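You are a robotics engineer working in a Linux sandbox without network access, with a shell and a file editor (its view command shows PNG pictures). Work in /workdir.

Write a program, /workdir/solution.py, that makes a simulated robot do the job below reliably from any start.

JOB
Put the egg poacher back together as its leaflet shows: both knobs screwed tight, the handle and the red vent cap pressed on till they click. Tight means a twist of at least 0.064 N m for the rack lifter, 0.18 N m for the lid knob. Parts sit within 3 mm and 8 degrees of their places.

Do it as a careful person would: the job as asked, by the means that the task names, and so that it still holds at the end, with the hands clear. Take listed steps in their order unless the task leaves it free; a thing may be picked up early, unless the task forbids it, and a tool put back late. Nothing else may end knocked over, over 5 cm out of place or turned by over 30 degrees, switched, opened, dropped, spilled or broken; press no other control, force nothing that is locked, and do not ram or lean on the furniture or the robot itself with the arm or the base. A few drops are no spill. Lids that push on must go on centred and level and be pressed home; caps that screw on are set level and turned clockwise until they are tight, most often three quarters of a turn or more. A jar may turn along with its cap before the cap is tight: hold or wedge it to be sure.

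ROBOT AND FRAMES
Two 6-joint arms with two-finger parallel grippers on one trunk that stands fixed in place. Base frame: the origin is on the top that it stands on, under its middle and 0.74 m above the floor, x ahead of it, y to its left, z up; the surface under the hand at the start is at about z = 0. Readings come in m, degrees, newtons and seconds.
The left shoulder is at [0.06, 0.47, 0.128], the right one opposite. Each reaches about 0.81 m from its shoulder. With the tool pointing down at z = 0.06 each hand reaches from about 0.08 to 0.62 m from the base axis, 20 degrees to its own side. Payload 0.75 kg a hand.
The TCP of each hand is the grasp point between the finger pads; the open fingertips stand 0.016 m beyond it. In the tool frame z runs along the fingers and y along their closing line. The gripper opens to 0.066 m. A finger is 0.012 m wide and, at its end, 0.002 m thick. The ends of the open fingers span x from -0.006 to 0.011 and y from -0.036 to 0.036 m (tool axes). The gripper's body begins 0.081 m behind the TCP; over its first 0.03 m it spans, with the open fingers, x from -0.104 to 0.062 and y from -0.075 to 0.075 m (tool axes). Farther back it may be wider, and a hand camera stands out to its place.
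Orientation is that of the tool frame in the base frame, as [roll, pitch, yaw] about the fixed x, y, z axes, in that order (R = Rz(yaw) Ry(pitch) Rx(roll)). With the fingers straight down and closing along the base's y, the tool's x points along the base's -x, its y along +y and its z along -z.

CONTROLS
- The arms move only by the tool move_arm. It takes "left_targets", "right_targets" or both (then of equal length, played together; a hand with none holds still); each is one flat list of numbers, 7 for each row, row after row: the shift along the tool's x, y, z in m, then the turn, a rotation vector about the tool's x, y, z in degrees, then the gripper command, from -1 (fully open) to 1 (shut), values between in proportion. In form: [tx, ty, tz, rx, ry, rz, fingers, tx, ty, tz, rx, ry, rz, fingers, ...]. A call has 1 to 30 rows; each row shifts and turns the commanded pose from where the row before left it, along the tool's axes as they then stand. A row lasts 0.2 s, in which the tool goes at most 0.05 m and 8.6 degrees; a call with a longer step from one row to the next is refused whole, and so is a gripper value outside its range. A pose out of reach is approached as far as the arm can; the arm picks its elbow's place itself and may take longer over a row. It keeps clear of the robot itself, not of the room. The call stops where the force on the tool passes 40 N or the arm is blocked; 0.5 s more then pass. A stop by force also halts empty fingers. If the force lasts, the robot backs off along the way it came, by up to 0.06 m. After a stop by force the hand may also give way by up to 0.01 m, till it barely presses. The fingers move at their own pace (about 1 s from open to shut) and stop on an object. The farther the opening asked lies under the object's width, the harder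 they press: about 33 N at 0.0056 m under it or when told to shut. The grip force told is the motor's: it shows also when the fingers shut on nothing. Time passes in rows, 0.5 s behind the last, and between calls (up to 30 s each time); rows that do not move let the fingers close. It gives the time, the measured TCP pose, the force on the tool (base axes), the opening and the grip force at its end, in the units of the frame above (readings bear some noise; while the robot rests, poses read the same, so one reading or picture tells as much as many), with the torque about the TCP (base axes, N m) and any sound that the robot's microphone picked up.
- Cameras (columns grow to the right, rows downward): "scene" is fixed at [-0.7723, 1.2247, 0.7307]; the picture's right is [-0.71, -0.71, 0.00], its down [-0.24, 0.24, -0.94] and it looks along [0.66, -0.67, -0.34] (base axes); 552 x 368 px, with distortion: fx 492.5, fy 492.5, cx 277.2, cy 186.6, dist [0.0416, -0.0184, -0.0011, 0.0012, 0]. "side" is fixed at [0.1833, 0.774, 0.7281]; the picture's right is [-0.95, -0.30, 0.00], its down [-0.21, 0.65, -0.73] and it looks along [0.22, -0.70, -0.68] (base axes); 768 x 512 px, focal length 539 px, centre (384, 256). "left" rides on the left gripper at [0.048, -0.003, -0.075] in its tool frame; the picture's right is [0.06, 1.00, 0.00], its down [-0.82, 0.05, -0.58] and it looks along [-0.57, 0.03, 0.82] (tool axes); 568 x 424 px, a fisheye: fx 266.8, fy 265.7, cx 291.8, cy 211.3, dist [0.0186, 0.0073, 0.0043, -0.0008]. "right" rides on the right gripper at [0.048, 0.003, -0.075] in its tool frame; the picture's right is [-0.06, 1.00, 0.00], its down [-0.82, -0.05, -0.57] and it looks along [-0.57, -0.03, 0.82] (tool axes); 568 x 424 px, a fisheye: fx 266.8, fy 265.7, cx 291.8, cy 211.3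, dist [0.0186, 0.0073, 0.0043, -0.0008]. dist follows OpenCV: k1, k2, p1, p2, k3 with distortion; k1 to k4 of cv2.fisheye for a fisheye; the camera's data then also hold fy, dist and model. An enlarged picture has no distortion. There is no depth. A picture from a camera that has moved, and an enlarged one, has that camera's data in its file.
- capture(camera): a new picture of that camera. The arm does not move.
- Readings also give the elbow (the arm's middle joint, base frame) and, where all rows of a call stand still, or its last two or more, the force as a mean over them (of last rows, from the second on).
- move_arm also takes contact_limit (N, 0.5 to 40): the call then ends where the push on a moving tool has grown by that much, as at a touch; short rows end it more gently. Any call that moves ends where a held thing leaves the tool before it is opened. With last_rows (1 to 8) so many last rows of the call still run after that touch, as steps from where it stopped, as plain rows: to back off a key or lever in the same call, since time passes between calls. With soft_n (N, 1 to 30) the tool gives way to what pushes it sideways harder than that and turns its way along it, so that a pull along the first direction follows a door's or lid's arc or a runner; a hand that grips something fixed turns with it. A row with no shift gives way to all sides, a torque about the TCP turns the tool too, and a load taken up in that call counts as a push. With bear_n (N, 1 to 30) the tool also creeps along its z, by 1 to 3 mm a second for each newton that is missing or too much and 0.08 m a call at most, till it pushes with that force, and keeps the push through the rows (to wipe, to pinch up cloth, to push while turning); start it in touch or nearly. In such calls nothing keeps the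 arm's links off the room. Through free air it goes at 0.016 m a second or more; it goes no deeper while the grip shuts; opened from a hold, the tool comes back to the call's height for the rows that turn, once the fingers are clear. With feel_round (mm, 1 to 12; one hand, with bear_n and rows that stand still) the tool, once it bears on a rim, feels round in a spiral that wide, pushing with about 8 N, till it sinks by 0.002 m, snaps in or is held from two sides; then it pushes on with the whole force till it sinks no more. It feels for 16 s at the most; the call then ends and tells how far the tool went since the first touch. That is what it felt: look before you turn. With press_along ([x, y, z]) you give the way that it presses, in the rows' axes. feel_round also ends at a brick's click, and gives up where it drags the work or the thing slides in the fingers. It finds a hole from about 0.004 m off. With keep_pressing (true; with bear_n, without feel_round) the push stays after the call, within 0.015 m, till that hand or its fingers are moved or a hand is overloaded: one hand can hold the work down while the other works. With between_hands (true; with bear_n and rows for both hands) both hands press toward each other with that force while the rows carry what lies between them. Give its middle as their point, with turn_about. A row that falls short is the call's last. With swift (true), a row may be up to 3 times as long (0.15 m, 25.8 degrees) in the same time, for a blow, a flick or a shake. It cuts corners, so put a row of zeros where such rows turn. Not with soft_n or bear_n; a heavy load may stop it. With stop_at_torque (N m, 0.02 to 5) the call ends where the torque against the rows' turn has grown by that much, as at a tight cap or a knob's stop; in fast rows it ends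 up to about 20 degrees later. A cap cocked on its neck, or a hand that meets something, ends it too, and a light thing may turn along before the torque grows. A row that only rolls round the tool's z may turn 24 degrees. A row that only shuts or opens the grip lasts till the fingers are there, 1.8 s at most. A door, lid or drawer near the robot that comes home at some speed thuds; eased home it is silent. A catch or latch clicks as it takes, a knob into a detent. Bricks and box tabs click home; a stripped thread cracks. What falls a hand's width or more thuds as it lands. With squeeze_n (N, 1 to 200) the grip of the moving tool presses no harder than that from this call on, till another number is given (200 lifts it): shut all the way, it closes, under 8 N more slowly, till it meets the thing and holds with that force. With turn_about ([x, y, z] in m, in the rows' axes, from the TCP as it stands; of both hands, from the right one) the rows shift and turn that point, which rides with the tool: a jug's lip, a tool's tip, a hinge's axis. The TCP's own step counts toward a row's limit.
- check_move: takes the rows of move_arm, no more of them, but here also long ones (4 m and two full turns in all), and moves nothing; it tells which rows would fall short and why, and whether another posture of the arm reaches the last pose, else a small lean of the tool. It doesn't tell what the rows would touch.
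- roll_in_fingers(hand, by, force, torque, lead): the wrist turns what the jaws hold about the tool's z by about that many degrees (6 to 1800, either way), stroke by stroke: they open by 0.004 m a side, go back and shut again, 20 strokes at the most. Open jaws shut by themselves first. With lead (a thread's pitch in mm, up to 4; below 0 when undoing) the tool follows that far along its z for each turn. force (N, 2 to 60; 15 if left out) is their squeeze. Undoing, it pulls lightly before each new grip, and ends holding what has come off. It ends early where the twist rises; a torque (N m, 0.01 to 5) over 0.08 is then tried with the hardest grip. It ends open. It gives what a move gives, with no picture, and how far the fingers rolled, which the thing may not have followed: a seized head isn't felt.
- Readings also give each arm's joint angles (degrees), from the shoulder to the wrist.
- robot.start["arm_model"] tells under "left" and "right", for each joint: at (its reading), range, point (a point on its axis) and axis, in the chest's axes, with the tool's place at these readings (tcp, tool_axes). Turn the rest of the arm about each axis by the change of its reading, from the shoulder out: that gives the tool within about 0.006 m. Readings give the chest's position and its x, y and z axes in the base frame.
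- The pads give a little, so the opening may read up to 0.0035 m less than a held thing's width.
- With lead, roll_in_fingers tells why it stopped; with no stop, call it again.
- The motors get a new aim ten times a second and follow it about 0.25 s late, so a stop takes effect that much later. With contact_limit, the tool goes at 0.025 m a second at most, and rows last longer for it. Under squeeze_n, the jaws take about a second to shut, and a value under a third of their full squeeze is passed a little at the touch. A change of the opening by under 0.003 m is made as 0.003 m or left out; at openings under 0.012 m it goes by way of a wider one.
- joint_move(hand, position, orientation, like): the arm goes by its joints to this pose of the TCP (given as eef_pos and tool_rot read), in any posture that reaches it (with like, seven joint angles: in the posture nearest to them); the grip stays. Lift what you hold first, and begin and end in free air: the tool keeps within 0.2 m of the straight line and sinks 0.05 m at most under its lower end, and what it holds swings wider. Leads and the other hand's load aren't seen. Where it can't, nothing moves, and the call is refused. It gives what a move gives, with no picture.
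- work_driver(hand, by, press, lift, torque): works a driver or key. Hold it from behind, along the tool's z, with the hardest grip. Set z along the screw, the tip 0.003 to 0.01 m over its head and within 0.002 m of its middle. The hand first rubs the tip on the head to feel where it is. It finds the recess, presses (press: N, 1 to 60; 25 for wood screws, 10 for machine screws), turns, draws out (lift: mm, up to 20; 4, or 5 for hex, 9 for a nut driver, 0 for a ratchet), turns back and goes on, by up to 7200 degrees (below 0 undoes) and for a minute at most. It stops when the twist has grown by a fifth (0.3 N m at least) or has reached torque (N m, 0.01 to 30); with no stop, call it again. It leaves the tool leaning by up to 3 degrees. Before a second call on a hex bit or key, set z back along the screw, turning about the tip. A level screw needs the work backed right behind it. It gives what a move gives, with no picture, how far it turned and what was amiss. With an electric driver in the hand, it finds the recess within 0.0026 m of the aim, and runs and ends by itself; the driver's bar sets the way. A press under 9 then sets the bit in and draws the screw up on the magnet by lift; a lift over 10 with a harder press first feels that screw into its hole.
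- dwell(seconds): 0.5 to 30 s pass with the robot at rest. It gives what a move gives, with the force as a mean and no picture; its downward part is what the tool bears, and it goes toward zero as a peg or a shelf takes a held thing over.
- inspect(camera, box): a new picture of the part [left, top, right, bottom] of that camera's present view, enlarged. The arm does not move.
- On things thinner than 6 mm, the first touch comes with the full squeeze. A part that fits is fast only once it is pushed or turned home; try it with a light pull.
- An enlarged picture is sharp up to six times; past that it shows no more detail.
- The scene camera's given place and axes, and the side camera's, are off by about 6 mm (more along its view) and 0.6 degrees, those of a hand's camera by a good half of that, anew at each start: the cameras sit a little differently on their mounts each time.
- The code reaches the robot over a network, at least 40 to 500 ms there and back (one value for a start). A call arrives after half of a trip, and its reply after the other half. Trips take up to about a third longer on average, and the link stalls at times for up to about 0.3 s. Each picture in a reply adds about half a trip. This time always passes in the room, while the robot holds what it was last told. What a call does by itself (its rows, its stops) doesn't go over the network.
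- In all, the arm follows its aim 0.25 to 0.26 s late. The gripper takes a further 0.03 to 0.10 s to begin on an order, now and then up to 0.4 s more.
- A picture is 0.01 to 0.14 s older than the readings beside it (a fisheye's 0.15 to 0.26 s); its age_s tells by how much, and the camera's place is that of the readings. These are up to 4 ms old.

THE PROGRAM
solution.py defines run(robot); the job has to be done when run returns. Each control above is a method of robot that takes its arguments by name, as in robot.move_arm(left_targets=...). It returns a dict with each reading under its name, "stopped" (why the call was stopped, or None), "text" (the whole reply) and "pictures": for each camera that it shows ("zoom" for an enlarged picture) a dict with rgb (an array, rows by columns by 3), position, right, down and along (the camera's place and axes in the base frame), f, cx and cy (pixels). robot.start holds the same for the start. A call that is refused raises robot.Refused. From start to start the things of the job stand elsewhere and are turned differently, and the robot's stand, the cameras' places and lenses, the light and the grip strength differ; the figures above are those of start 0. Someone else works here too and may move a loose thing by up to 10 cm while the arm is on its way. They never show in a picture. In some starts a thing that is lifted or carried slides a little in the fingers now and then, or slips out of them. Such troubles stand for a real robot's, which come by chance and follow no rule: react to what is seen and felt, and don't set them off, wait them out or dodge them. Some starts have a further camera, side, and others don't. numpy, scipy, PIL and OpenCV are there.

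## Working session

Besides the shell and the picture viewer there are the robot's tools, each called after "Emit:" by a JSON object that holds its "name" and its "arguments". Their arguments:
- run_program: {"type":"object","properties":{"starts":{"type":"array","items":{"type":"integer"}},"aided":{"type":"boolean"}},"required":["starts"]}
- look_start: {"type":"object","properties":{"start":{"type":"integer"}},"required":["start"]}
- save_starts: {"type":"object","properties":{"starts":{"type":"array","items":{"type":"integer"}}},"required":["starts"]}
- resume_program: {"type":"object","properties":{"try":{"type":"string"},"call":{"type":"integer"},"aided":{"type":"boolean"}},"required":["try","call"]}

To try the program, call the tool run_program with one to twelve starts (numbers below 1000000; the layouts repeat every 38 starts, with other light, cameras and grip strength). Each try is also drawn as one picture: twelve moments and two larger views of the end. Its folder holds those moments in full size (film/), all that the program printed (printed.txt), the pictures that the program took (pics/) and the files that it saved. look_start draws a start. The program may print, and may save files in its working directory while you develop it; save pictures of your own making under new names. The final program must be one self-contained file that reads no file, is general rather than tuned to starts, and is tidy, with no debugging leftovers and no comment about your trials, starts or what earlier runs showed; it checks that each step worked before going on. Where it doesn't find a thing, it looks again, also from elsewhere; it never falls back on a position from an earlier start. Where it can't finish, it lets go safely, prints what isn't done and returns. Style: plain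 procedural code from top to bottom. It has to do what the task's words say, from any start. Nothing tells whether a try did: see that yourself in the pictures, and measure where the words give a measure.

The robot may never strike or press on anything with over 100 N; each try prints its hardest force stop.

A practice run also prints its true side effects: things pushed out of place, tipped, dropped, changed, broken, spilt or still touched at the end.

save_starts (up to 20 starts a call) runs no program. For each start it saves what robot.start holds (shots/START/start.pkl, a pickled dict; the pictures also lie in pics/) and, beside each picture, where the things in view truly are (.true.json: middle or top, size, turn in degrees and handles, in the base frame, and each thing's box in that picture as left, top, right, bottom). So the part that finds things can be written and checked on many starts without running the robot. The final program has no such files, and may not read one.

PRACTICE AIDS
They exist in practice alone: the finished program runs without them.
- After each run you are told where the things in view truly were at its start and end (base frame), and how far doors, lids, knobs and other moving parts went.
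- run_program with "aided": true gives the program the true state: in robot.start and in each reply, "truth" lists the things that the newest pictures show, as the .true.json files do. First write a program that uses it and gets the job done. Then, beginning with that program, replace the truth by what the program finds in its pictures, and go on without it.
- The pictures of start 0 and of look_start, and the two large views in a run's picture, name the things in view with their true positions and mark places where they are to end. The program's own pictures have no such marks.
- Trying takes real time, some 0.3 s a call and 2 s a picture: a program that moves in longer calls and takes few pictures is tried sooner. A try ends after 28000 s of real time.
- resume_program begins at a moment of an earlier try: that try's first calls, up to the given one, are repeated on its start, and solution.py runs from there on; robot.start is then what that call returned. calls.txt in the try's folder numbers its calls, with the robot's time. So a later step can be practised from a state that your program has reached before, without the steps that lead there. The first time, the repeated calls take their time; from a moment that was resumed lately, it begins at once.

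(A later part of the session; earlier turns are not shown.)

View /workdir/tmp/a.png

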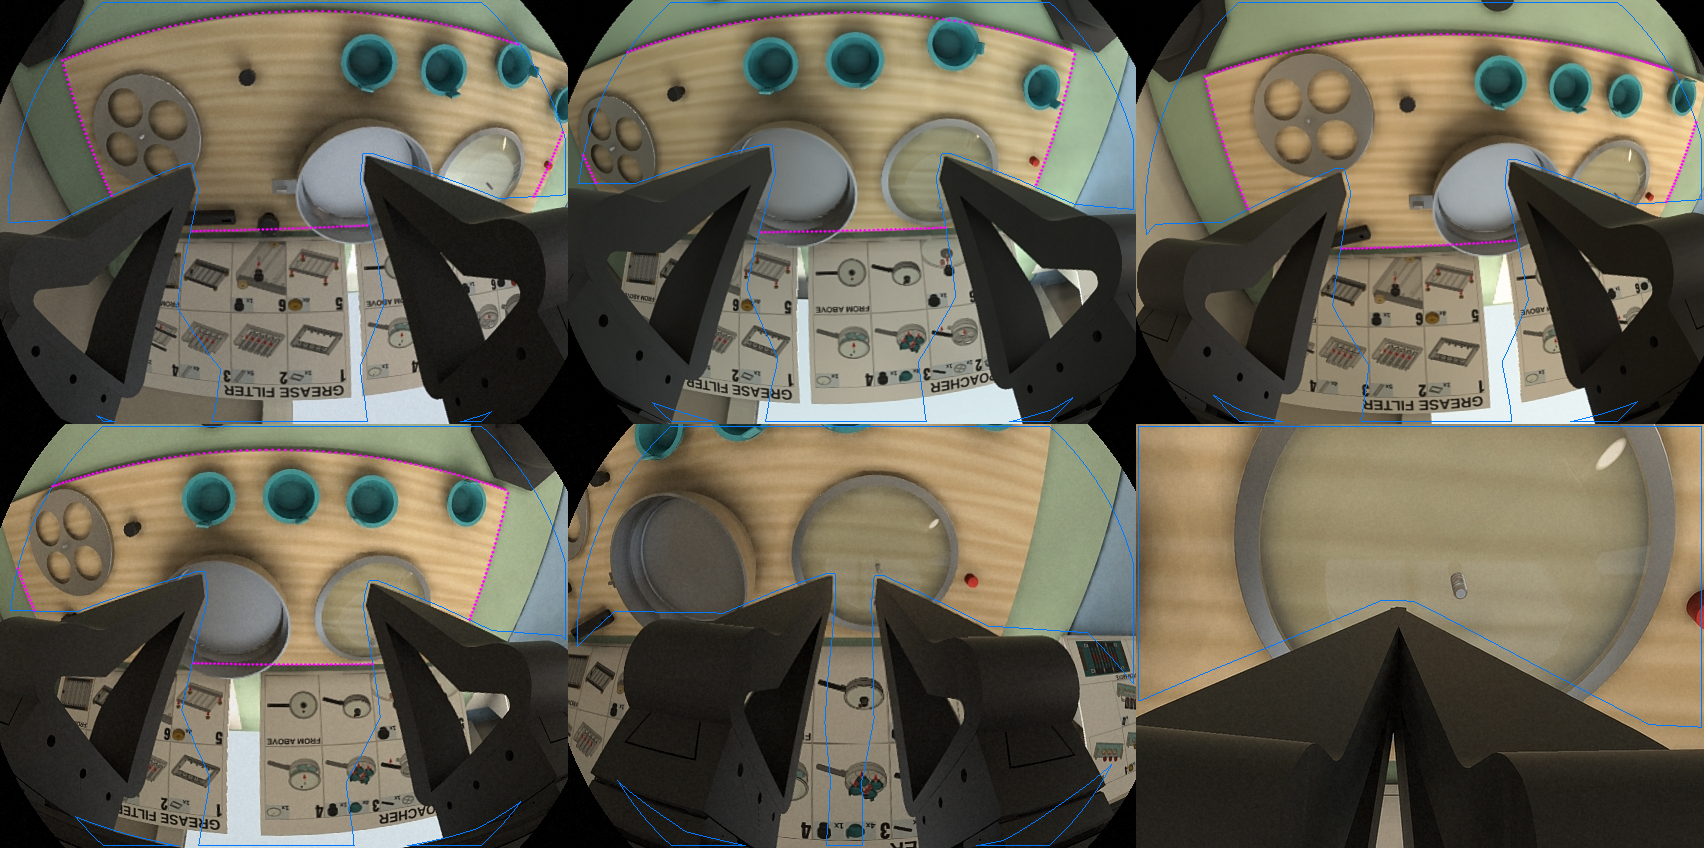

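```bash
cd /workdir && cat build.sh && wc -l src/*.py && cat src/10_head.py src/20_motion.py
```

```text
#!/bin/bash
cd /workdir; cat src/*.py > core.py; cat core.py "$@" > solution.py; python3 -c "import ast;ast.parse(open('solution.py').read())"
  138 src/10_head.py
   92 src/20_motion.py
   57 src/25_shapes.py
  195 src/30_vision.py
   51 src/40_calib.py
  533 total
"""Assembles the egg poacher in the order of its leaflet.

Lengths are in m and angles in radians.  A pose is a 4 x 4 matrix.  The arms' readings are
corrected by a calibration made at the start, so all poses here are true base-frame poses.
"""
from types import SimpleNamespace

import cv2
import numpy as np
from scipy.spatial.transform import Rotation

MM = 0.001
DEG = np.pi / 180
HANDS = ("right", "left")
SHOULDER = {"left": np.array([0.06, 0.47, 0.128]), "right": np.array([0.06, -0.47, 0.128])}
UPPER_ARM, FOREARM, WRIST_TO_TCP = 0.30585, 0.3, 0.1998
FULL_OPENING = 0.066
TIP = 0.016                     # the fingertips lie this far beyond the TCP

state = SimpleNamespace()


class Trouble(Exception):
    """A step did not work; the message says what was found."""


# ---------------------------------------------------------------- poses and kinematics

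def shift(x, y=0.0, z=0.0):
    pose = np.eye(4)
    pose[:3, 3] = x if np.ndim(x) else (x, y, z)
    return pose


def turn(x, y=0.0, z=0.0):
    """The pose of a rotation vector."""
    pose = np.eye(4)
    pose[:3, :3] = cv2.Rodrigues(np.array(x if np.ndim(x) else (x, y, z), float))[0]
    return pose


def spin(angle):
    return turn(0, 0, angle)


def inverse(pose):
    return np.linalg.inv(pose)


def place_of(pose):
    return pose[:3, 3].copy()


def apply(pose, points):
    return np.asarray(points) @ pose[:3, :3].T + pose[:3, 3]


def rotation_vector(pose):
    return Rotation.from_matrix(pose[:3, :3]).as_rotvec()


def wrap(angle, period=2 * np.pi):
    return (angle + period / 2) % period - period / 2


def bearing(vector):
    return np.arctan2(vector[1], vector[0])


def norm(vector):
    return np.linalg.norm(vector, axis=-1)


def tilt_onto(axis):
    """The rotation vector that takes +z to this unit vector by the shortest way."""
    side = np.array([-axis[1], axis[0], 0.0])
    if norm(side) < 1e-9:
        return np.array([0.0, 0.0 if axis[2] > 0 else np.pi, 0.0])
    return side / norm(side) * np.arctan2(norm(side), axis[2])


def tilt_of(pose):
    return norm(tilt_onto(pose[:3, 2]))


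def yaw_of(pose):
    return bearing((turn(-tilt_onto(pose[:3, 2])) @ pose)[:3, 0])


DOWN = turn(0, np.pi, 0)


def tool_at(place, yaw, lean=0.0):
    """Fingers down, the camera looking toward yaw; lean swings the fingertips that way."""
    return shift(place) @ spin(yaw) @ turn(0, -lean, 0) @ DOWN


def forward(hand, q):
    return (shift(SHOULDER[hand]) @ spin(q[0]) @ turn(0, q[1], 0) @ shift(0, 0, UPPER_ARM)
            @ turn(0, q[2], 0) @ shift(0, 0, FOREARM) @ spin(q[3]) @ turn(0, q[4], 0)
            @ spin(q[5]) @ shift(0, 0, WRIST_TO_TCP))


def wrist_from_shoulder(hand, pose):
    return place_of(pose) - WRIST_TO_TCP * pose[:3, 2] - SHOULDER[hand]


def joints_for(hand, pose):
    wrist = wrist_from_shoulder(hand, pose)
    span = np.clip(norm(wrist), 0.05, UPPER_ARM + FOREARM - 1e-5)
    lift = np.arccos((UPPER_ARM ** 2 + span ** 2 - FOREARM ** 2) / (2 * UPPER_ARM * span))
    elbow = np.arccos((span ** 2 - UPPER_ARM ** 2 - FOREARM ** 2) / (2 * UPPER_ARM * FOREARM))
    shoulder = np.arctan2(norm(wrist[:2]), wrist[2]) - lift
    rest = (spin(bearing(wrist)) @ turn(0, shoulder + elbow, 0)).T @ pose
    return np.array([bearing(wrist), shoulder, elbow, bearing(rest[:3, 2]),
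                     np.arccos(np.clip(rest[2, 2], -1, 1)), np.arctan2(rest[2, 1], -rest[2, 0])])


def with_offsets(hand, pose, offsets):
    """Where the tool gets to from this pose if each joint turns on by its offset."""
    q = joints_for(hand, pose)
    return forward(hand, q + offsets) @ inverse(forward(hand, q)) @ pose


def read_pose(reply, hand):
    pose = shift(reply[hand + "_eef_pos"])
    pose[:3, :3] = Rotation.from_euler("xyz", reply[hand + "_tool_rot"], degrees=True).as_matrix()
    return pose


def tool(hand):
    return with_offsets(hand, read_pose(state.reply, hand), state.arm[hand].offsets)


def opening(hand):
    return state.reply[hand + "_width"]


# ---------------------------------------------------------------- moving

def send(hand, steps, **options):
    """Plays pose steps (tool axes) as rows; tells whether all of them ran."""
    rows = [[*step[:3, 3], *rotation_vector(step) / DEG, state.arm[hand].grip] for step in steps]
    for first in range(0, len(rows), 30):
        flat = [float(value) for row in rows[first:first + 30] for value in row]
        state.reply = state.robot.move_arm(**{hand + "_targets": flat}, **options)
        if state.reply["stopped"]:
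            return False
    return True


def polar(hand, pose):
    """A pose as bearing, distance and height from the shoulder, lean and wrist roll."""
    out = place_of(pose) - SHOULDER[hand]
    local = spin(-bearing(out)) @ pose @ DOWN
    return np.array([bearing(out), norm(out[:2]), out[2], *tilt_onto(local[:3, 2])[:2], yaw_of(local)])


def from_polar(hand, p):
    return (shift(SHOULDER[hand]) @ spin(p[0]) @ shift(p[1], 0, p[2])
            @ turn(p[3], p[4], 0) @ spin(p[5]) @ DOWN)


def steps_to(hand, goal, pace):
    """The steps to a pose; they swing round the shoulder and never cross the wrist's stop."""
    a = polar(hand, read_pose(state.reply, hand))
    b = polar(hand, with_offsets(hand, goal, -state.arm[hand].offsets))
    d = b - a
    length = norm(np.array([d[0] * max(a[1], b[1]), d[1], d[2]]))
    angle = norm(np.array([d[3], d[4], abs(d[0] + d[5])])) + abs(d[0]) * norm(b[3:5])
    count = int(max(length / pace, angle / (7.5 * DEG))) + 1
    path = [from_polar(hand, a + d * k / count) for k in range(count + 1)]
    return [inverse(here) @ there for here, there in zip(path, path[1:])]


def move(hand, goal, within=5 * MM, pace=0.04, tries=4):
    """Goes to a pose, making up for the joints' friction till the tool is near enough."""
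    for _ in range(tries):
        if not send(hand, steps_to(hand, goal, pace)):
            raise Trouble(f"the {hand} arm was stopped: {state.reply['stopped']}")
        miss = inverse(goal) @ tool(hand)
        if norm(place_of(miss)) < within and norm(rotation_vector(miss)) < 1.5 * DEG:
            break


def nudge(hand, by, rotate=(0, 0, 0), rows=1, **options):
    """Shifts and turns the tool a little (base axes); tells whether that ran to its end."""
    axes = tool(hand)[:3, :3].T
    step = shift(axes @ by / rows) @ turn(axes @ rotate / rows)
    return send(hand, [step] * rows, **options)


def set_fingers(hand, width, squeeze=200):
    """Opens to this width; width 0 shuts the fingers with that squeeze."""
    state.arm[hand].grip = float(np.clip(1 - 2 * width / FULL_OPENING, -1, 1))
    send(hand, [np.eye(4)] * 2, squeeze_n=squeeze)


def correction(hand, goal):
    """The shift and the turn (base axes) that the tool lacks to this pose."""
    now = tool(hand)
    return place_of(goal) - place_of(now), rotation_vector(goal @ inverse(now))


def centre_on(hand, goal, within=0.5 * MM, tries=6):
    """Brings the tool onto the vertical through the goal; its height may drift."""
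    for _ in range(tries):
        by, rotate = correction(hand, goal)
        if norm(by[:2]) < within and norm(rotate) < 1.2 * DEG:
            break
        nudge(hand, by * [0.7, 0.7, 0], 0.4 * rotate)


def sink_to(hand, goal, short=1.2 * MM, most=25):
    """Lowers the tool to the goal in small corrected steps; tells whether it got that low."""
    stuck = 0.0
    for _ in range(most):
        by, rotate = correction(hand, goal)
        if by[2] > -short:
            return True
        if stuck > 0.016:
            return False
        drop = min(0.012, max(2 * MM, -0.5 * by[2]))
        if not nudge(hand, by * [0.6, 0.6, 0] - [0, 0, drop], 0.3 * rotate, rows=2):
            return False
        sunk = correction(hand, goal)[0][2] - by[2]
        stuck = stuck + drop - sunk if sunk < 0.3 * drop else 0.0
    return False
```

```bash
cd /workdir && cat src/25_shapes.py src/30_vision.py src/40_calib.py dev.py
```

```text
# ---------------------------------------------------------------- what things look like (in mm)

DARK = -np.ones(3) / np.sqrt(3)
REDDISH = np.array([1.0, -1.0, 0.0])
TEAL = np.array([-1.0, 0.5, 0.5])


def round_solid(*rings, sides=36, at=(0, 0)):
    """The convex solid round circles given as (radius, height)."""
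    angle = np.arange(sides) * 2 * np.pi / sides
    return MM * np.vstack([np.c_[at[0] + r * np.cos(angle), at[1] + r * np.sin(angle),
                                 np.full(sides, z)] for r, z in rings])


def box_solid(xs, ys, zs):
    return MM * np.array([(x, y, z) for x in xs for y in ys for z in zs], float)


def circle(radius, height, count, at=(0, 0)):
    points = round_solid((radius, height), sides=count, at=at)
    angle = np.arange(count) * 2 * np.pi / count
    return points, np.c_[-np.sin(angle), np.cos(angle), np.zeros(count)]


def polyline(corners, spacing):
    points, tangents = [], []
    for a, b in zip(np.array(corners[:-1], float), np.array(corners[1:], float)):
        count = max(1, round(norm(b - a) / spacing))
        points += [a + (b - a) * (k + 0.5) / count for k in range(count)]
        tangents += [(b - a) / norm(b - a)] * count
    return MM * np.array(points), np.array(tangents)


def make_shape(solids=(), lines=(), tint=None, spacing=1.0, faint=0.12):
    """Convex solids that give the outline, further edges, and the colour inside the outline."""
    return SimpleNamespace(solids=solids, lines=lines, tint=tint, spacing=spacing * MM, faint=faint)


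def finger_solids(width):
    tip = [(9.0, -0.1, 16), (9.0, 1.6, 16), (-1.2, -0.1, 16), (-1.2, 1.6, 16),
           (19.7, 27, -40), (19.7, 0, -40), (-23, 0, -40), (-23, 27, -40)]
    root = box_solid((-70, 17), (0, 60), (-60, -28))
    return [(solid + [0, width / 2, 0]) * [1, side, 1]
            for solid in (MM * np.array(tip), root) for side in (1, -1)]


def fingertip_shape(width):
    corners = np.array([(13.9, 13.3, -10), (8.95, 1.53, 16), (8.95, -0.13, 16), (-1.15, -0.13, 16),
                        (-10.25, 2.44, -10)]) + [0, width / MM / 2, 0]
    return make_shape(lines=[polyline(corners * [1, side, 1], 1.0) for side in (1, -1)], faint=0.2)


BOARD_SIZE = np.array([0.175, 0.44])
BOARD_TOP = 0.012
BOARD = make_shape([box_solid((-175, 175), (-440, 440), (0, 12))], tint=REDDISH, spacing=8, faint=0.06)


# ---------------------------------------------------------------- pictures

def to_pixels(view, points):
    """Camera-frame points to pixels."""
    x, y, z = np.moveaxis(points, -1, 0)
    if view.dist is None:
        scale = 1 / np.maximum(z, 1e-3)
    else:
        radius = np.hypot(x, y) + 1e-12
        angle = np.arctan2(radius, z)
        scale = angle * np.polyval([*view.dist[::-1], 1], angle ** 2) / radius
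    return np.stack([x * scale, y * scale], -1) * view.focal + view.centre


def make_view(hand, picture, width):
    camera = shift(picture["position"])
    axes = np.c_[picture["right"], picture["down"], picture["along"]]
    camera[:3, :3] = Rotation.from_matrix(axes).as_matrix()
    view = SimpleNamespace(
        hand=hand, read_camera=camera, width=width, rgb=picture["rgb"], dist=picture.get("dist"),
        focal=np.array([picture["f"], picture.get("fy", picture["f"])]),
        centre=np.array([picture["cx"], picture["cy"]]),
        image=cv2.GaussianBlur(np.sqrt(picture["rgb"].astype(np.float32) + 8), (0, 0), 0.7))
    return view


def locate_view(view):
    """Gives a view its true poses and the mask of what the fingers and the lens leave free."""
    arm = state.arm[view.hand]
    view.tool = with_offsets(view.hand, view.read_camera @ inverse(arm.read_mount), arm.offsets)
    view.camera = view.tool @ arm.mount
    hidden = paint(view, finger_solids(view.width), inverse(arm.mount))
    if view.dist is not None:
        v, u = np.indices(hidden.shape)
        hidden[np.hypot(u - view.centre[0], v - view.centre[1]) > 1.07 * view.focal[0]] = 1
    margin = 2 * int(view.focal[0] * 0.008) + 1
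    view.free = cv2.dilate(hidden, np.ones((margin, margin), np.uint8)) == 0
    view.free[[0, 1, -2, -1]] = view.free[:, [0, 1, -2, -1]] = False
    return view


def look(hand):
    """A new wide picture."""
    picture = state.robot.capture(camera=hand)["pictures"][hand]
    return locate_view(make_view(hand, picture, opening(hand)))


def look_at(hand, place, radius):
    """A new enlarged picture of a ball round this place."""
    arm = state.arm[hand]
    seen = apply(inverse(tool(hand) @ arm.mount), place)
    height, width = arm.lens.rgb.shape[:2]
    half = np.clip(arm.lens.focal[0] * np.arctan(radius / norm(seen)), 35, 190)
    u, v = np.clip(to_pixels(arm.lens, seen), half, [width - half, height - half])
    box = [round(float(edge)) for edge in (u - half, v - half, u + half, v + half)]
    picture = state.robot.inspect(camera=hand, box=box)["pictures"]["zoom"]
    return locate_view(make_view(hand, picture, opening(hand)))


def sample(image, pixels):
    pixels = pixels.astype(np.float32)
    return cv2.remap(image, pixels[..., 0], pixels[..., 1], cv2.INTER_LINEAR,
                     borderMode=cv2.BORDER_REPLICATE)


def is_free(view, pixels):
    u = np.clip(np.round(pixels[..., 0]), 0, view.free.shape[1] - 1).astype(int)
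    v = np.clip(np.round(pixels[..., 1]), 0, view.free.shape[0] - 1).astype(int)
    return view.free[v, u]


def hull(points):
    """The indices of a convex solid's outline, clockwise on the picture (camera-frame points)."""
    flat = points[:, :2] / np.maximum(points[:, 2:], 2 * MM)
    return cv2.convexHull(flat.astype(np.float32), returnPoints=False)[:, 0], flat


def paint(view, solids, pose):
    """The mask of convex solids that lie at this pose in the camera's frame."""
    mask = np.zeros(view.rgb.shape[:2], np.uint8)
    for solid in solids:
        points = apply(pose, solid)
        corners = points[hull(points)[0]]
        along = np.linspace(0, 1, 6, endpoint=False)[:, None, None]
        border = (corners + along * (np.roll(corners, -1, 0) - corners)).swapaxes(0, 1)
        pixels = np.clip(to_pixels(view, border.reshape(-1, 3)), -4000, 4000)
        cv2.fillPoly(mask, [np.round(pixels * 8).astype(np.int32)], 1, shift=3)
    return mask


def outline(shape, pose):
    """Points and tangents on a shape's edges as a camera sees them, and which are its outline."""
    points, tangents = [np.zeros((0, 3))], [np.zeros((0, 3))]
    hulls = [hull(apply(pose, solid)) for solid in shape.solids]
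    for solid, (order, _) in zip(shape.solids, hulls):
        corners = solid[np.r_[order, order[0]]]
        run = np.r_[0, np.cumsum(norm(np.diff(corners, axis=0)))]
        at = np.arange(shape.spacing / 2, run[-1], shape.spacing)
        edge = np.searchsorted(run, at) - 1
        way = (corners[edge + 1] - corners[edge]) / np.diff(run)[edge, None]
        spots = corners[edge] + way * (at - run[edge])[:, None]
        seen = apply(pose, spots)
        keep = seen[:, 2] > 0.02
        for other, (border, flat) in zip(shape.solids, hulls):
            if other is not solid:
                side = np.roll(flat[border], -1, 0) - flat[border]
                gap = (seen[:, :2] / seen[:, 2:])[:, None] - flat[border]
                depth = (side[:, 0] * gap[..., 1] - side[:, 1] * gap[..., 0]) / (norm(side) + 1e-12)
                keep &= depth.min(1) < -0.001
        points.append(spots[keep])
        tangents.append(way[keep])
    count = sum(map(len, points))
    points = np.vstack(points + [line[0] for line in shape.lines])
    tangents = np.vstack(tangents + [line[1] for line in shape.lines])
    return points, tangents, np.arange(len(points)) < count


def find_edges(view, shape, pose, window):
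    """Seeks the picture's edges across a shape's edges, up to window (m) away from them."""
    points, tangents, outer = outline(shape, pose)
    seen = apply(pose, points)
    pixels = to_pixels(view, seen)
    keep = is_free(view, pixels) & (seen[:, 2] > 0.02)
    if not keep.any():
        return None
    points, pixels, outer, seen = points[keep], pixels[keep], outer[keep], seen[keep]
    along = to_pixels(view, apply(pose, points + 1e-4 * tangents[keep])) - pixels
    along /= norm(along)[:, None] + 1e-12
    across = np.c_[along[:, 1], -along[:, 0]]
    reach = max(1.5, window * view.focal[0] / np.median(norm(seen)))
    stride = max(0.5, reach / 16)
    offsets = np.arange(-reach - 2 * stride, reach + 2.1 * stride, stride)
    spots = pixels[:, None] + offsets[:, None] * across[:, None]
    profile = sum(sample(view.image, spots + side * along[:, None]) for side in (-2, 0, 2)) / 3
    fall = (profile[:, :-2] - profile[:, 2:]) / np.sqrt(2 * stride)
    strength = norm(fall)
    if shape.tint is not None:
        strength[outer] = fall[outer] @ shape.tint
    strength *= is_free(view, spots[:, 1:-1])
    offsets = offsets[1:-1]
    before, here, after = strength[:, :-2], strength[:, 1:-1], strength[:, 2:]
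    merit = np.minimum(here, 1.0) * (here > before) * (here >= after)
    best = (merit * np.exp(-(offsets[1:-1] / reach) ** 2)).argmax(1)
    a, b, c, found = (each[np.arange(len(best)), best] for each in (before, here, after, merit))
    miss = offsets[best + 1] + stride * (a - c) / (2 * np.minimum(a - 2 * b + c, -1e-6))
    return SimpleNamespace(points=points, across=across, reach=reach, miss=miss,
                           pixels=pixels + miss[:, None] * across,
                           weight=np.clip((found - shape.faint) / shape.faint, 0, 1))


def fit(sights, spread, windows):
    """Fits parameters, zero to begin with and known to within spread, to the pictures' edges.

    sights(x) lists each view with a shape and that shape's pose in the camera's frame.
    Returns the parameters and the share of the edges in sight that were found in their place.
    """
    spread = np.array(spread, float)
    x, share = np.zeros(len(spread)), 0.0
    for window in windows:
        now = sights(x * spread)
        nearby = [sights((x + 1e-3 * unit) * spread) for unit in np.eye(len(x))]
        slopes, misses, weights = [np.zeros((0, len(x)))], [np.zeros(0)], [np.zeros(0)]
        for k, (view, shape, pose) in enumerate(now):
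            edges = find_edges(view, shape, pose, window)
            if edges is None:
                continue
            pixels = to_pixels(view, np.array(
                [apply(each[k][2], edges.points) for each in [now] + nearby]))
            slopes.append(((pixels[1:] - pixels[0]) * edges.across).sum(2).T * 3e3 / edges.reach)
            misses.append(3 * edges.miss / edges.reach)
            weights.append(edges.weight)
        slope, miss, weight = np.vstack(slopes), np.concatenate(misses), np.concatenate(weights)
        step = np.zeros(len(x))
        for _ in range(6):
            trust = 0.3 * weight / (1 + (miss - slope @ step) ** 2) ** 2
            step = np.linalg.solve(slope.T * trust @ slope + np.eye(len(x)),
                                   slope.T * trust @ miss - x)
        x += step
        share = np.sum((abs(miss - slope @ step) < 1.5) * (weight > 0.3)) / max(len(miss), 25)
    return x * spread, share


def displaced(pose, x):
    """A pose shifted by x[:3] and turned about its own origin by x[3:6] (base axes)."""
    return shift(place_of(pose) + x[:3]) @ turn(x[3:6]) @ shift(-place_of(pose)) @ pose


def fit_pose(views, shape, pose, spread, windows):
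    """Refines a shape's pose; spread is how well its x, y, z, tilt and yaw are known."""
    side, height, tilt, yaw = spread
    x, share = fit(lambda x: [(v, shape, inverse(v.camera) @ displaced(pose, x)) for v in views],
                   [side, side, height, tilt, tilt, yaw], windows)
    return displaced(pose, x), share


# ---------------------------------------------------------------- calibration

def begin(robot):
    state.robot, state.reply, state.arm = robot, robot.start, {}
    for hand in HANDS:
        lens = make_view(hand, robot.start["pictures"][hand], opening(hand))
        mount = inverse(read_pose(robot.start, hand)) @ lens.read_camera
        state.arm[hand] = SimpleNamespace(offsets=np.zeros(6), grip=-1.0, lens=lens,
                                          read_mount=mount, mount=mount)
    state.board = shift(0.35, 0, 0)


def calibrate_mount(hand, views):
    """Finds where the camera sits on the hand from the outline of the fingertips."""
    arm = state.arm[hand]
    darkest = max(views, key=lambda view: view.focal[0])
    for view in views:
        view.free = np.ones_like(view.free)

    def sights(x):
        return [(v, fingertip_shape(v.width), inverse(shift(start + x) @ arm.mount)) for v in views]

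    best = (-1, None)
    for start in 4 * MM * np.array([(x, y, 0) for x in (0, -1, 1) for y in (0, -1, 1)]):
        x, share = fit(sights, [4 * MM] * 3, MM * np.array([4, 3, 2, 1, 0.5, 0.5]))
        if share > best[0] + 0.02:
            best = (share, start + x)
    arm.mount = shift(best[1]) @ arm.mount
    return best[0]


def calibrate_joints(hand, views):
    """Finds the joints' zero errors from the board's outline; returns the board's pose, too."""
    arm = state.arm[hand]
    read_tools = [view.read_camera @ inverse(arm.read_mount) for view in views]
    tip = shift(apply(inverse(arm.mount), [0.004, 0, TIP]))

    def unpack(x):
        return x[:6], arm.mount @ tip @ turn(x[6:9]) @ inverse(tip), state.board @ shift(x[9], x[10]) @ spin(x[11])

    def sights(x):
        offsets, mount, board = unpack(x)
        return [(view, BOARD, inverse(with_offsets(hand, read, offsets) @ mount) @ board)
                for view, read in zip(views, read_tools)]

    spread = [*DEG * np.array([1, 0.7, 0.7, 3, 3, 3, 0.4, 0.4, 0.4]), 0.02, 0.04, 2 * DEG]
    x, share = fit(sights, spread, MM * np.array([70, 60, 45, 30, 20, 12, 8, 5, 3, 2, 2]))
    arm.offsets, arm.mount, board = unpack(x)
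    return board, share


import pickle, glob, json, sys, time
sys.path.insert(0,'/workdir')
from core import *
import core
np.set_printoptions(suppress=True,linewidth=200,precision=2)
def load(f): return pickle.load(open(f,'rb'))
def fake(s): begin(SimpleNamespace(start=load(f'/workdir/shots/{s}/start.pkl')))
def oldview(f,h):
    p=load(f); return locate_view(make_view(h,p,p['r'][h+'_width']))
def truths(s):
    th={}
    for f in sorted(glob.glob(f'/workdir/shots/{s}/pics/*.true.json')):
        for t in json.load(open(f))['things']: th[(t['name'],tuple(t['centre']))]=t
    return list(th.values())
def overlay(view,items,sc=1,mask=True,local=False):
    im=cv2.resize(view.rgb,None,fx=sc,fy=sc,interpolation=cv2.INTER_CUBIC)
    if mask:
        for c in cv2.findContours(cv2.resize(view.free.astype(np.uint8),None,fx=sc,fy=sc),cv2.RETR_LIST,cv2.CHAIN_APPROX_NONE)[0]: cv2.polylines(im,[c],True,(0,120,255),1)
    for shape,pose in items:
        T=pose if local else inverse(view.camera)@pose
        uv=to_pixels(view,apply(T,outline(shape,T)[0]))
        for u,v in uv[is_free(view,uv)]: cv2.circle(im,(int(((u+.5)*sc-.5)*16),int(((v+.5)*sc-.5)*16)),12,(255,0,255),-1,cv2.LINE_AA,4)
    return im
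def sheet(ims,out='/workdir/tmp/a.png',cols=3,w=None):
    w=w or ims[0].shape[1]; ims=[cv2.resize(i,(w,int(i.shape[0]*w/i.shape[1])),interpolation=cv2.INTER_AREA) for i in ims]; h=max(i.shape[0] for i in ims)
    W=np.zeros((h*((len(ims)+cols-1)//cols),w*cols,3),np.uint8)
    for k,i in enumerate(ims): W[k//cols*h:k//cols*h+i.shape[0],k%cols*w:k%cols*w+w]=i
    cv2.imwrite(out,W[...,::-1])
```

View /workdir/start0/pics/000_side.png

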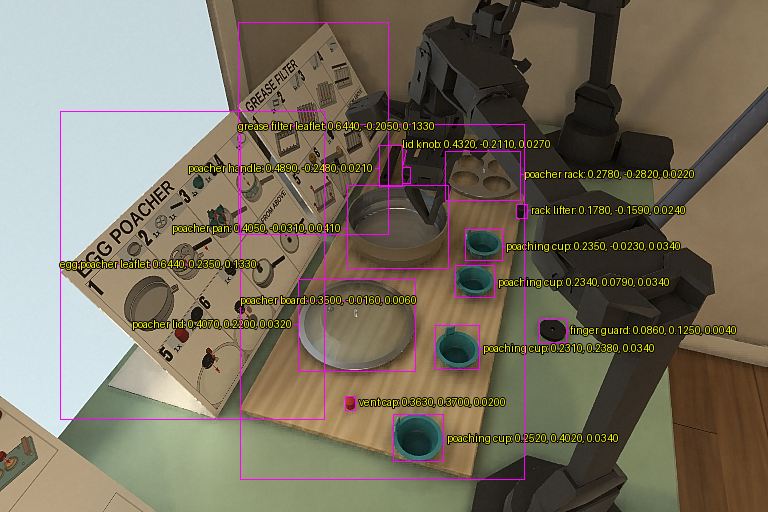

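```bash
cd /workdir && ls runs && ls runs/006_start0 | head -60 && cat tmp/t1.py && cat tmp/tab.py && python3 tmp/tab.py | head -70 && cat mont.py
```

```text
002_start0
004_start9
005_start0
006_start0
007_start1
007_start5
008_start1
009_start1
calls.txt
cap.pkl
cap.png
cap_z.pkl
cap_z.png
cup.pkl
cup.png
cup_z.pkl
cup_z.png
film
film.png
guard.pkl
guard.png
guard_z.pkl
guard_z.png
handle.pkl
handle.png
handle2.pkl
handle2.png
handle2_z.pkl
handle2_z.png
handle_z.pkl
handle_z.png
knob.pkl
knob.png
knob2.pkl
knob2.png
knob2_z.pkl
knob2_z.png
knob_z.pkl
knob_z.png
leaf0.pkl
leaf0.png
leaf1.pkl
leaf1.png
leaf2.pkl
leaf2.png
leaf3.pkl
leaf3.png
leaf4.pkl
leaf4.png
leaf5.pkl
leaf5.png
leaf6.pkl
leaf6.png
leaf7.pkl
leaf7.png
lid.pkl
lid.png
lid2.pkl
lid2.png
lid2_z.pkl
lid2_z.png
lid_z.pkl
lid_z.png
lifter.pkl
lifter.png
lifter_z.pkl
lifter_z.png
pan.pkl
import sys; sys.path.insert(0,'/workdir')
from dev import *
ims=[]
for s in (1,5):
    fake(s)
    for h,o in (('right',0),('left',23)):
      m0=state.arm[h].mount
      for sel in ((9,21,22,3,18,14),range(23)):
        state.arm[h].mount=m0; state.arm[h].offsets=np.zeros(6)
        V=[oldview(f'runs/007_start{s}/cal{i+o:02d}_{h}.pkl',h) for i in sel]
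        t=time.time(); a=calibrate_mount(h,V[:4]); mm=(place_of(state.arm[h].mount)-place_of(m0))/MM
        V=[locate_view(v) for v in V]
        b,sh=calibrate_joints(h,V); V=[locate_view(v) for v in V]
        print(s,h,round(a,2),mm,round(sh,2),state.arm[h].offsets/DEG,place_of(b)/MM,round(yaw_of(b)/DEG,2),round(time.time()-t,1))
      ims+=[overlay(V[21],[(BOARD,b)])]
ims+=[overlay(oldview('runs/007_start5/fing_left_3.pkl','left'),[]),overlay(oldview('runs/007_start5/fingz_left_5.pkl','left'),[])[:424]]
sheet(ims)
import json,glob,pickle,sys
for s in range(20,28):
    th={}
    for f in sorted(glob.glob(f'shots/{s}/pics/*.true.json')):
        for t in json.load(open(f))['things']:
            th[(t['name'],tuple(t['centre']))]=t
    st=pickle.load(open(f'shots/{s}/start.pkl','rb'))
    print(s, list(st['pictures']), st['left_eef_pos'], st['right_eef_pos'])
    print('   ', '; '.join(f"{k[0].replace('poacher ','').replace('poaching ','')} {t['centre'][0]:.3f},{t['centre'][1]:.3f},{t['foot_top_z'][0]:.3f}@{t['yaw']:.0f}" + (f" tilt{t['tilt']}" if t['tilt'] else '') for k,t in sorted(th.items())))
20 ['scene', 'right', 'left', 'side'] [0.2941, 0.1983, 0.2917] [0.3462, -0.077, 0.2358]
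    egg leaflet 0.644,0.235,0.000@-90; finger guard 0.104,0.046,0.000@-8; grease filter leaflet 0.644,-0.205,0.000@-90; lid knob 0.420,-0.165,0.012@-67; board 0.350,0.015,0.000@-90; handle 0.406,-0.296,0.012@-96; lid 0.410,0.250,0.012@-90; pan 0.405,-0.001,0.012@-90; rack 0.275,-0.250,0.012@-90; cup 0.203,0.381,0.012@-23; cup 0.211,0.246,0.012@130; cup 0.235,0.009,0.012@-100; cup 0.235,0.111,0.012@-65; rack lifter 0.454,-0.270,0.012@-106; vent cap 0.401,0.386,0.012@-55
21 ['scene', 'right', 'left', 'side'] [0.2957, 0.1949, 0.2707] [0.2891, -0.0249, 0.2349]
    egg leaflet 0.644,0.235,0.000@-90; finger guard 0.075,0.067,0.000@153; grease filter leaflet 0.644,-0.205,0.000@-90; lid knob 0.490,-0.130,0.012@-90; board 0.350,0.015,0.000@-90; handle 0.480,-0.260,0.012@-90; lid 0.414,0.357,0.012@179; pan 0.405,-0.001,0.012@-90; rack 0.291,-0.322,0.012@-179; cup 0.209,0.364,0.012@24; cup 0.235,0.009,0.012@-100; cup 0.235,0.111,0.012@-65; cup 0.256,0.268,0.012@9; rack lifter 0.414,-0.302,0.012@76; vent cap 0.284,0.409,0.012@-176
22 ['scene', 'right', 'left', 'side'] [0.3877, 0.2874, 0.2371] [0.2885, -0.0285, 0.2351]
    egg leaflet 0.644,0.235,0.000@-90; finger guard 0.111,-0.018,0.000@-106; grease filter leaflet 0.644,-0.205,0.000@-90; lid knob 0.490,-0.130,0.012@-90; board 0.350,0.015,0.000@-90; handle 0.480,-0.261,0.012@-90; lid 0.410,0.250,0.012@-90; pan 0.405,-0.001,0.012@-90; rack 0.277,-0.311,0.012@83; cup 0.156,0.276,-0.008@-15 tilt22; cup 0.235,0.009,0.012@-100; cup 0.235,0.111,0.012@-65; cup 0.244,0.443,0.012@83; rack lifter 0.437,-0.301,0.012@101; vent cap 0.369,0.385,0.012@41
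23 ['scene', 'right', 'left', 'side'] [0.3914, 0.2916, 0.2365] [0.28, -0.0752, 0.2614]
    egg leaflet 0.644,0.235,0.000@-90; finger guard 0.131,-0.069,0.000@-154; grease filter leaflet 0.644,-0.205,0.000@-90; lid knob 0.490,-0.130,0.012@-90; board 0.350,0.015,0.000@-90; handle 0.480,-0.261,0.012@-90; lid 0.410,0.250,0.012@-90; pan 0.405,-0.001,0.012@-90; rack 0.288,-0.314,0.012@-65; cup 0.161,0.225,-0.012@37 tilt28; cup 0.188,0.355,0.012@-40; cup 0.235,0.009,0.012@-100; cup 0.235,0.111,0.012@-65; rack lifter 0.281,-0.143,0.012@161; vent cap 0.319,0.410,0.012@159
24 ['scene', 'right', 'left', 'side'] [0.3965, 0.2968, 0.2367] [0.3416, -0.0928, 0.236]
    egg leaflet 0.644,0.185,0.000@-90; finger guard 0.108,-0.087,0.000@114; grease filter leaflet 0.644,-0.255,0.000@-90; lid knob 0.490,-0.180,0.012@-90; board 0.350,-0.035,0.000@-90; handle 0.480,-0.310,0.012@-90; lid 0.410,0.200,0.012@-90; pan 0.405,-0.051,0.012@-90; rack 0.304,-0.374,0.012@-133; cup 0.207,0.302,0.012@103; cup 0.235,-0.041,0.012@-100; cup 0.235,0.061,0.012@-65; cup 0.287,0.424,-0.009@-152 tilt21; rack lifter 0.265,-0.160,0.012@-90; vent cap 0.380,0.346,0.012@-25
25 ['scene', 'right', 'left', 'side'] [0.3124, 0.1674, 0.2366] [0.3158, -0.1599, 0.2368]
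    egg leaflet 0.644,0.185,0.000@-90; finger guard 0.095,0.115,0.000@101; grease filter leaflet 0.644,-0.255,0.000@-90; lid knob 0.413,-0.235,0.012@161; board 0.350,-0.035,0.000@-90; handle 0.457,-0.392,0.012@-143; lid 0.410,0.200,0.012@-90; pan 0.405,-0.051,0.012@-90; rack 0.275,-0.300,0.012@-90; cup 0.123,0.007,0.000@-84; cup 0.181,0.305,0.012@123; cup 0.235,0.061,0.012@-65; cup 0.235,0.163,0.012@-125; rack lifter 0.205,-0.180,0.012@1; vent cap 0.359,0.348,0.012@-75
26 ['scene', 'right', 'left', 'side'] [0.2991, 0.1897, 0.2694] [0.3479, -0.0684, 0.2351]
    egg leaflet 0.644,0.235,0.000@-90; finger guard 0.121,-0.069,0.000@64; grease filter leaflet 0.644,-0.205,0.000@-90; lid knob 0.500,-0.247,0.012@111; board 0.350,0.015,0.000@-90; handle 0.348,-0.169,0.012@6; lid 0.410,0.250,0.012@-90; pan 0.405,-0.001,0.012@-90; rack 0.326,-0.324,0.012@-90; cup 0.123,0.074,0.000@-176; cup 0.235,0.009,0.012@-100; cup 0.235,0.213,0.012@-125; cup 0.249,0.375,0.012@121; rack lifter 0.163,-0.154,0.000@118; vent cap 0.279,0.467,0.000@55
27 ['scene', 'right', 'left', 'side'] [0.3084, 0.1749, 0.2373] [0.3459, -0.0756, 0.2346]
    egg leaflet 0.644,0.235,0.000@-90; finger guard 0.205,-0.080,0.012@-90; grease filter leaflet 0.644,-0.205,0.000@-90; lid knob 0.486,-0.207,0.012@-49; board 0.350,0.015,0.000@-90; handle 0.422,-0.230,0.012@-98; lid 0.410,0.250,0.012@-90; pan 0.405,-0.001,0.012@-90; rack 0.275,-0.250,0.012@-90; cup 0.121,0.102,0.000@36; cup 0.138,0.323,0.000@127; cup 0.235,0.009,0.012@-100; cup 0.235,0.213,0.012@-125; rack lifter 0.265,-0.110,0.012@-90; vent cap 0.439,0.383,0.012@109
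import sys
from PIL import Image, ImageDraw
def mont(files,out,cols=3,w=568,rot=0):
    ims=[Image.open(f).convert('RGB').rotate(rot) for f in files]
    ims=[im.resize((w,int(im.height*w/im.width))) for im in ims]
    h=max(im.height for im in ims)
    W=Image.new('RGB',(cols*w,h*((len(ims)+cols-1)//cols)))
    for i,(im,f) in enumerate(zip(ims,files)):
        ImageDraw.Draw(im).text((3,3),f.split('/')[-1][:-4],fill=(255,255,0))
        W.paste(im,((i%cols)*w,(i//cols)*h))
    W.save(out)
if __name__=='__main__':
    mont(sys.argv[5:],sys.argv[1],int(sys.argv[2]),int(sys.argv[3]),int(sys.argv[4]))
```

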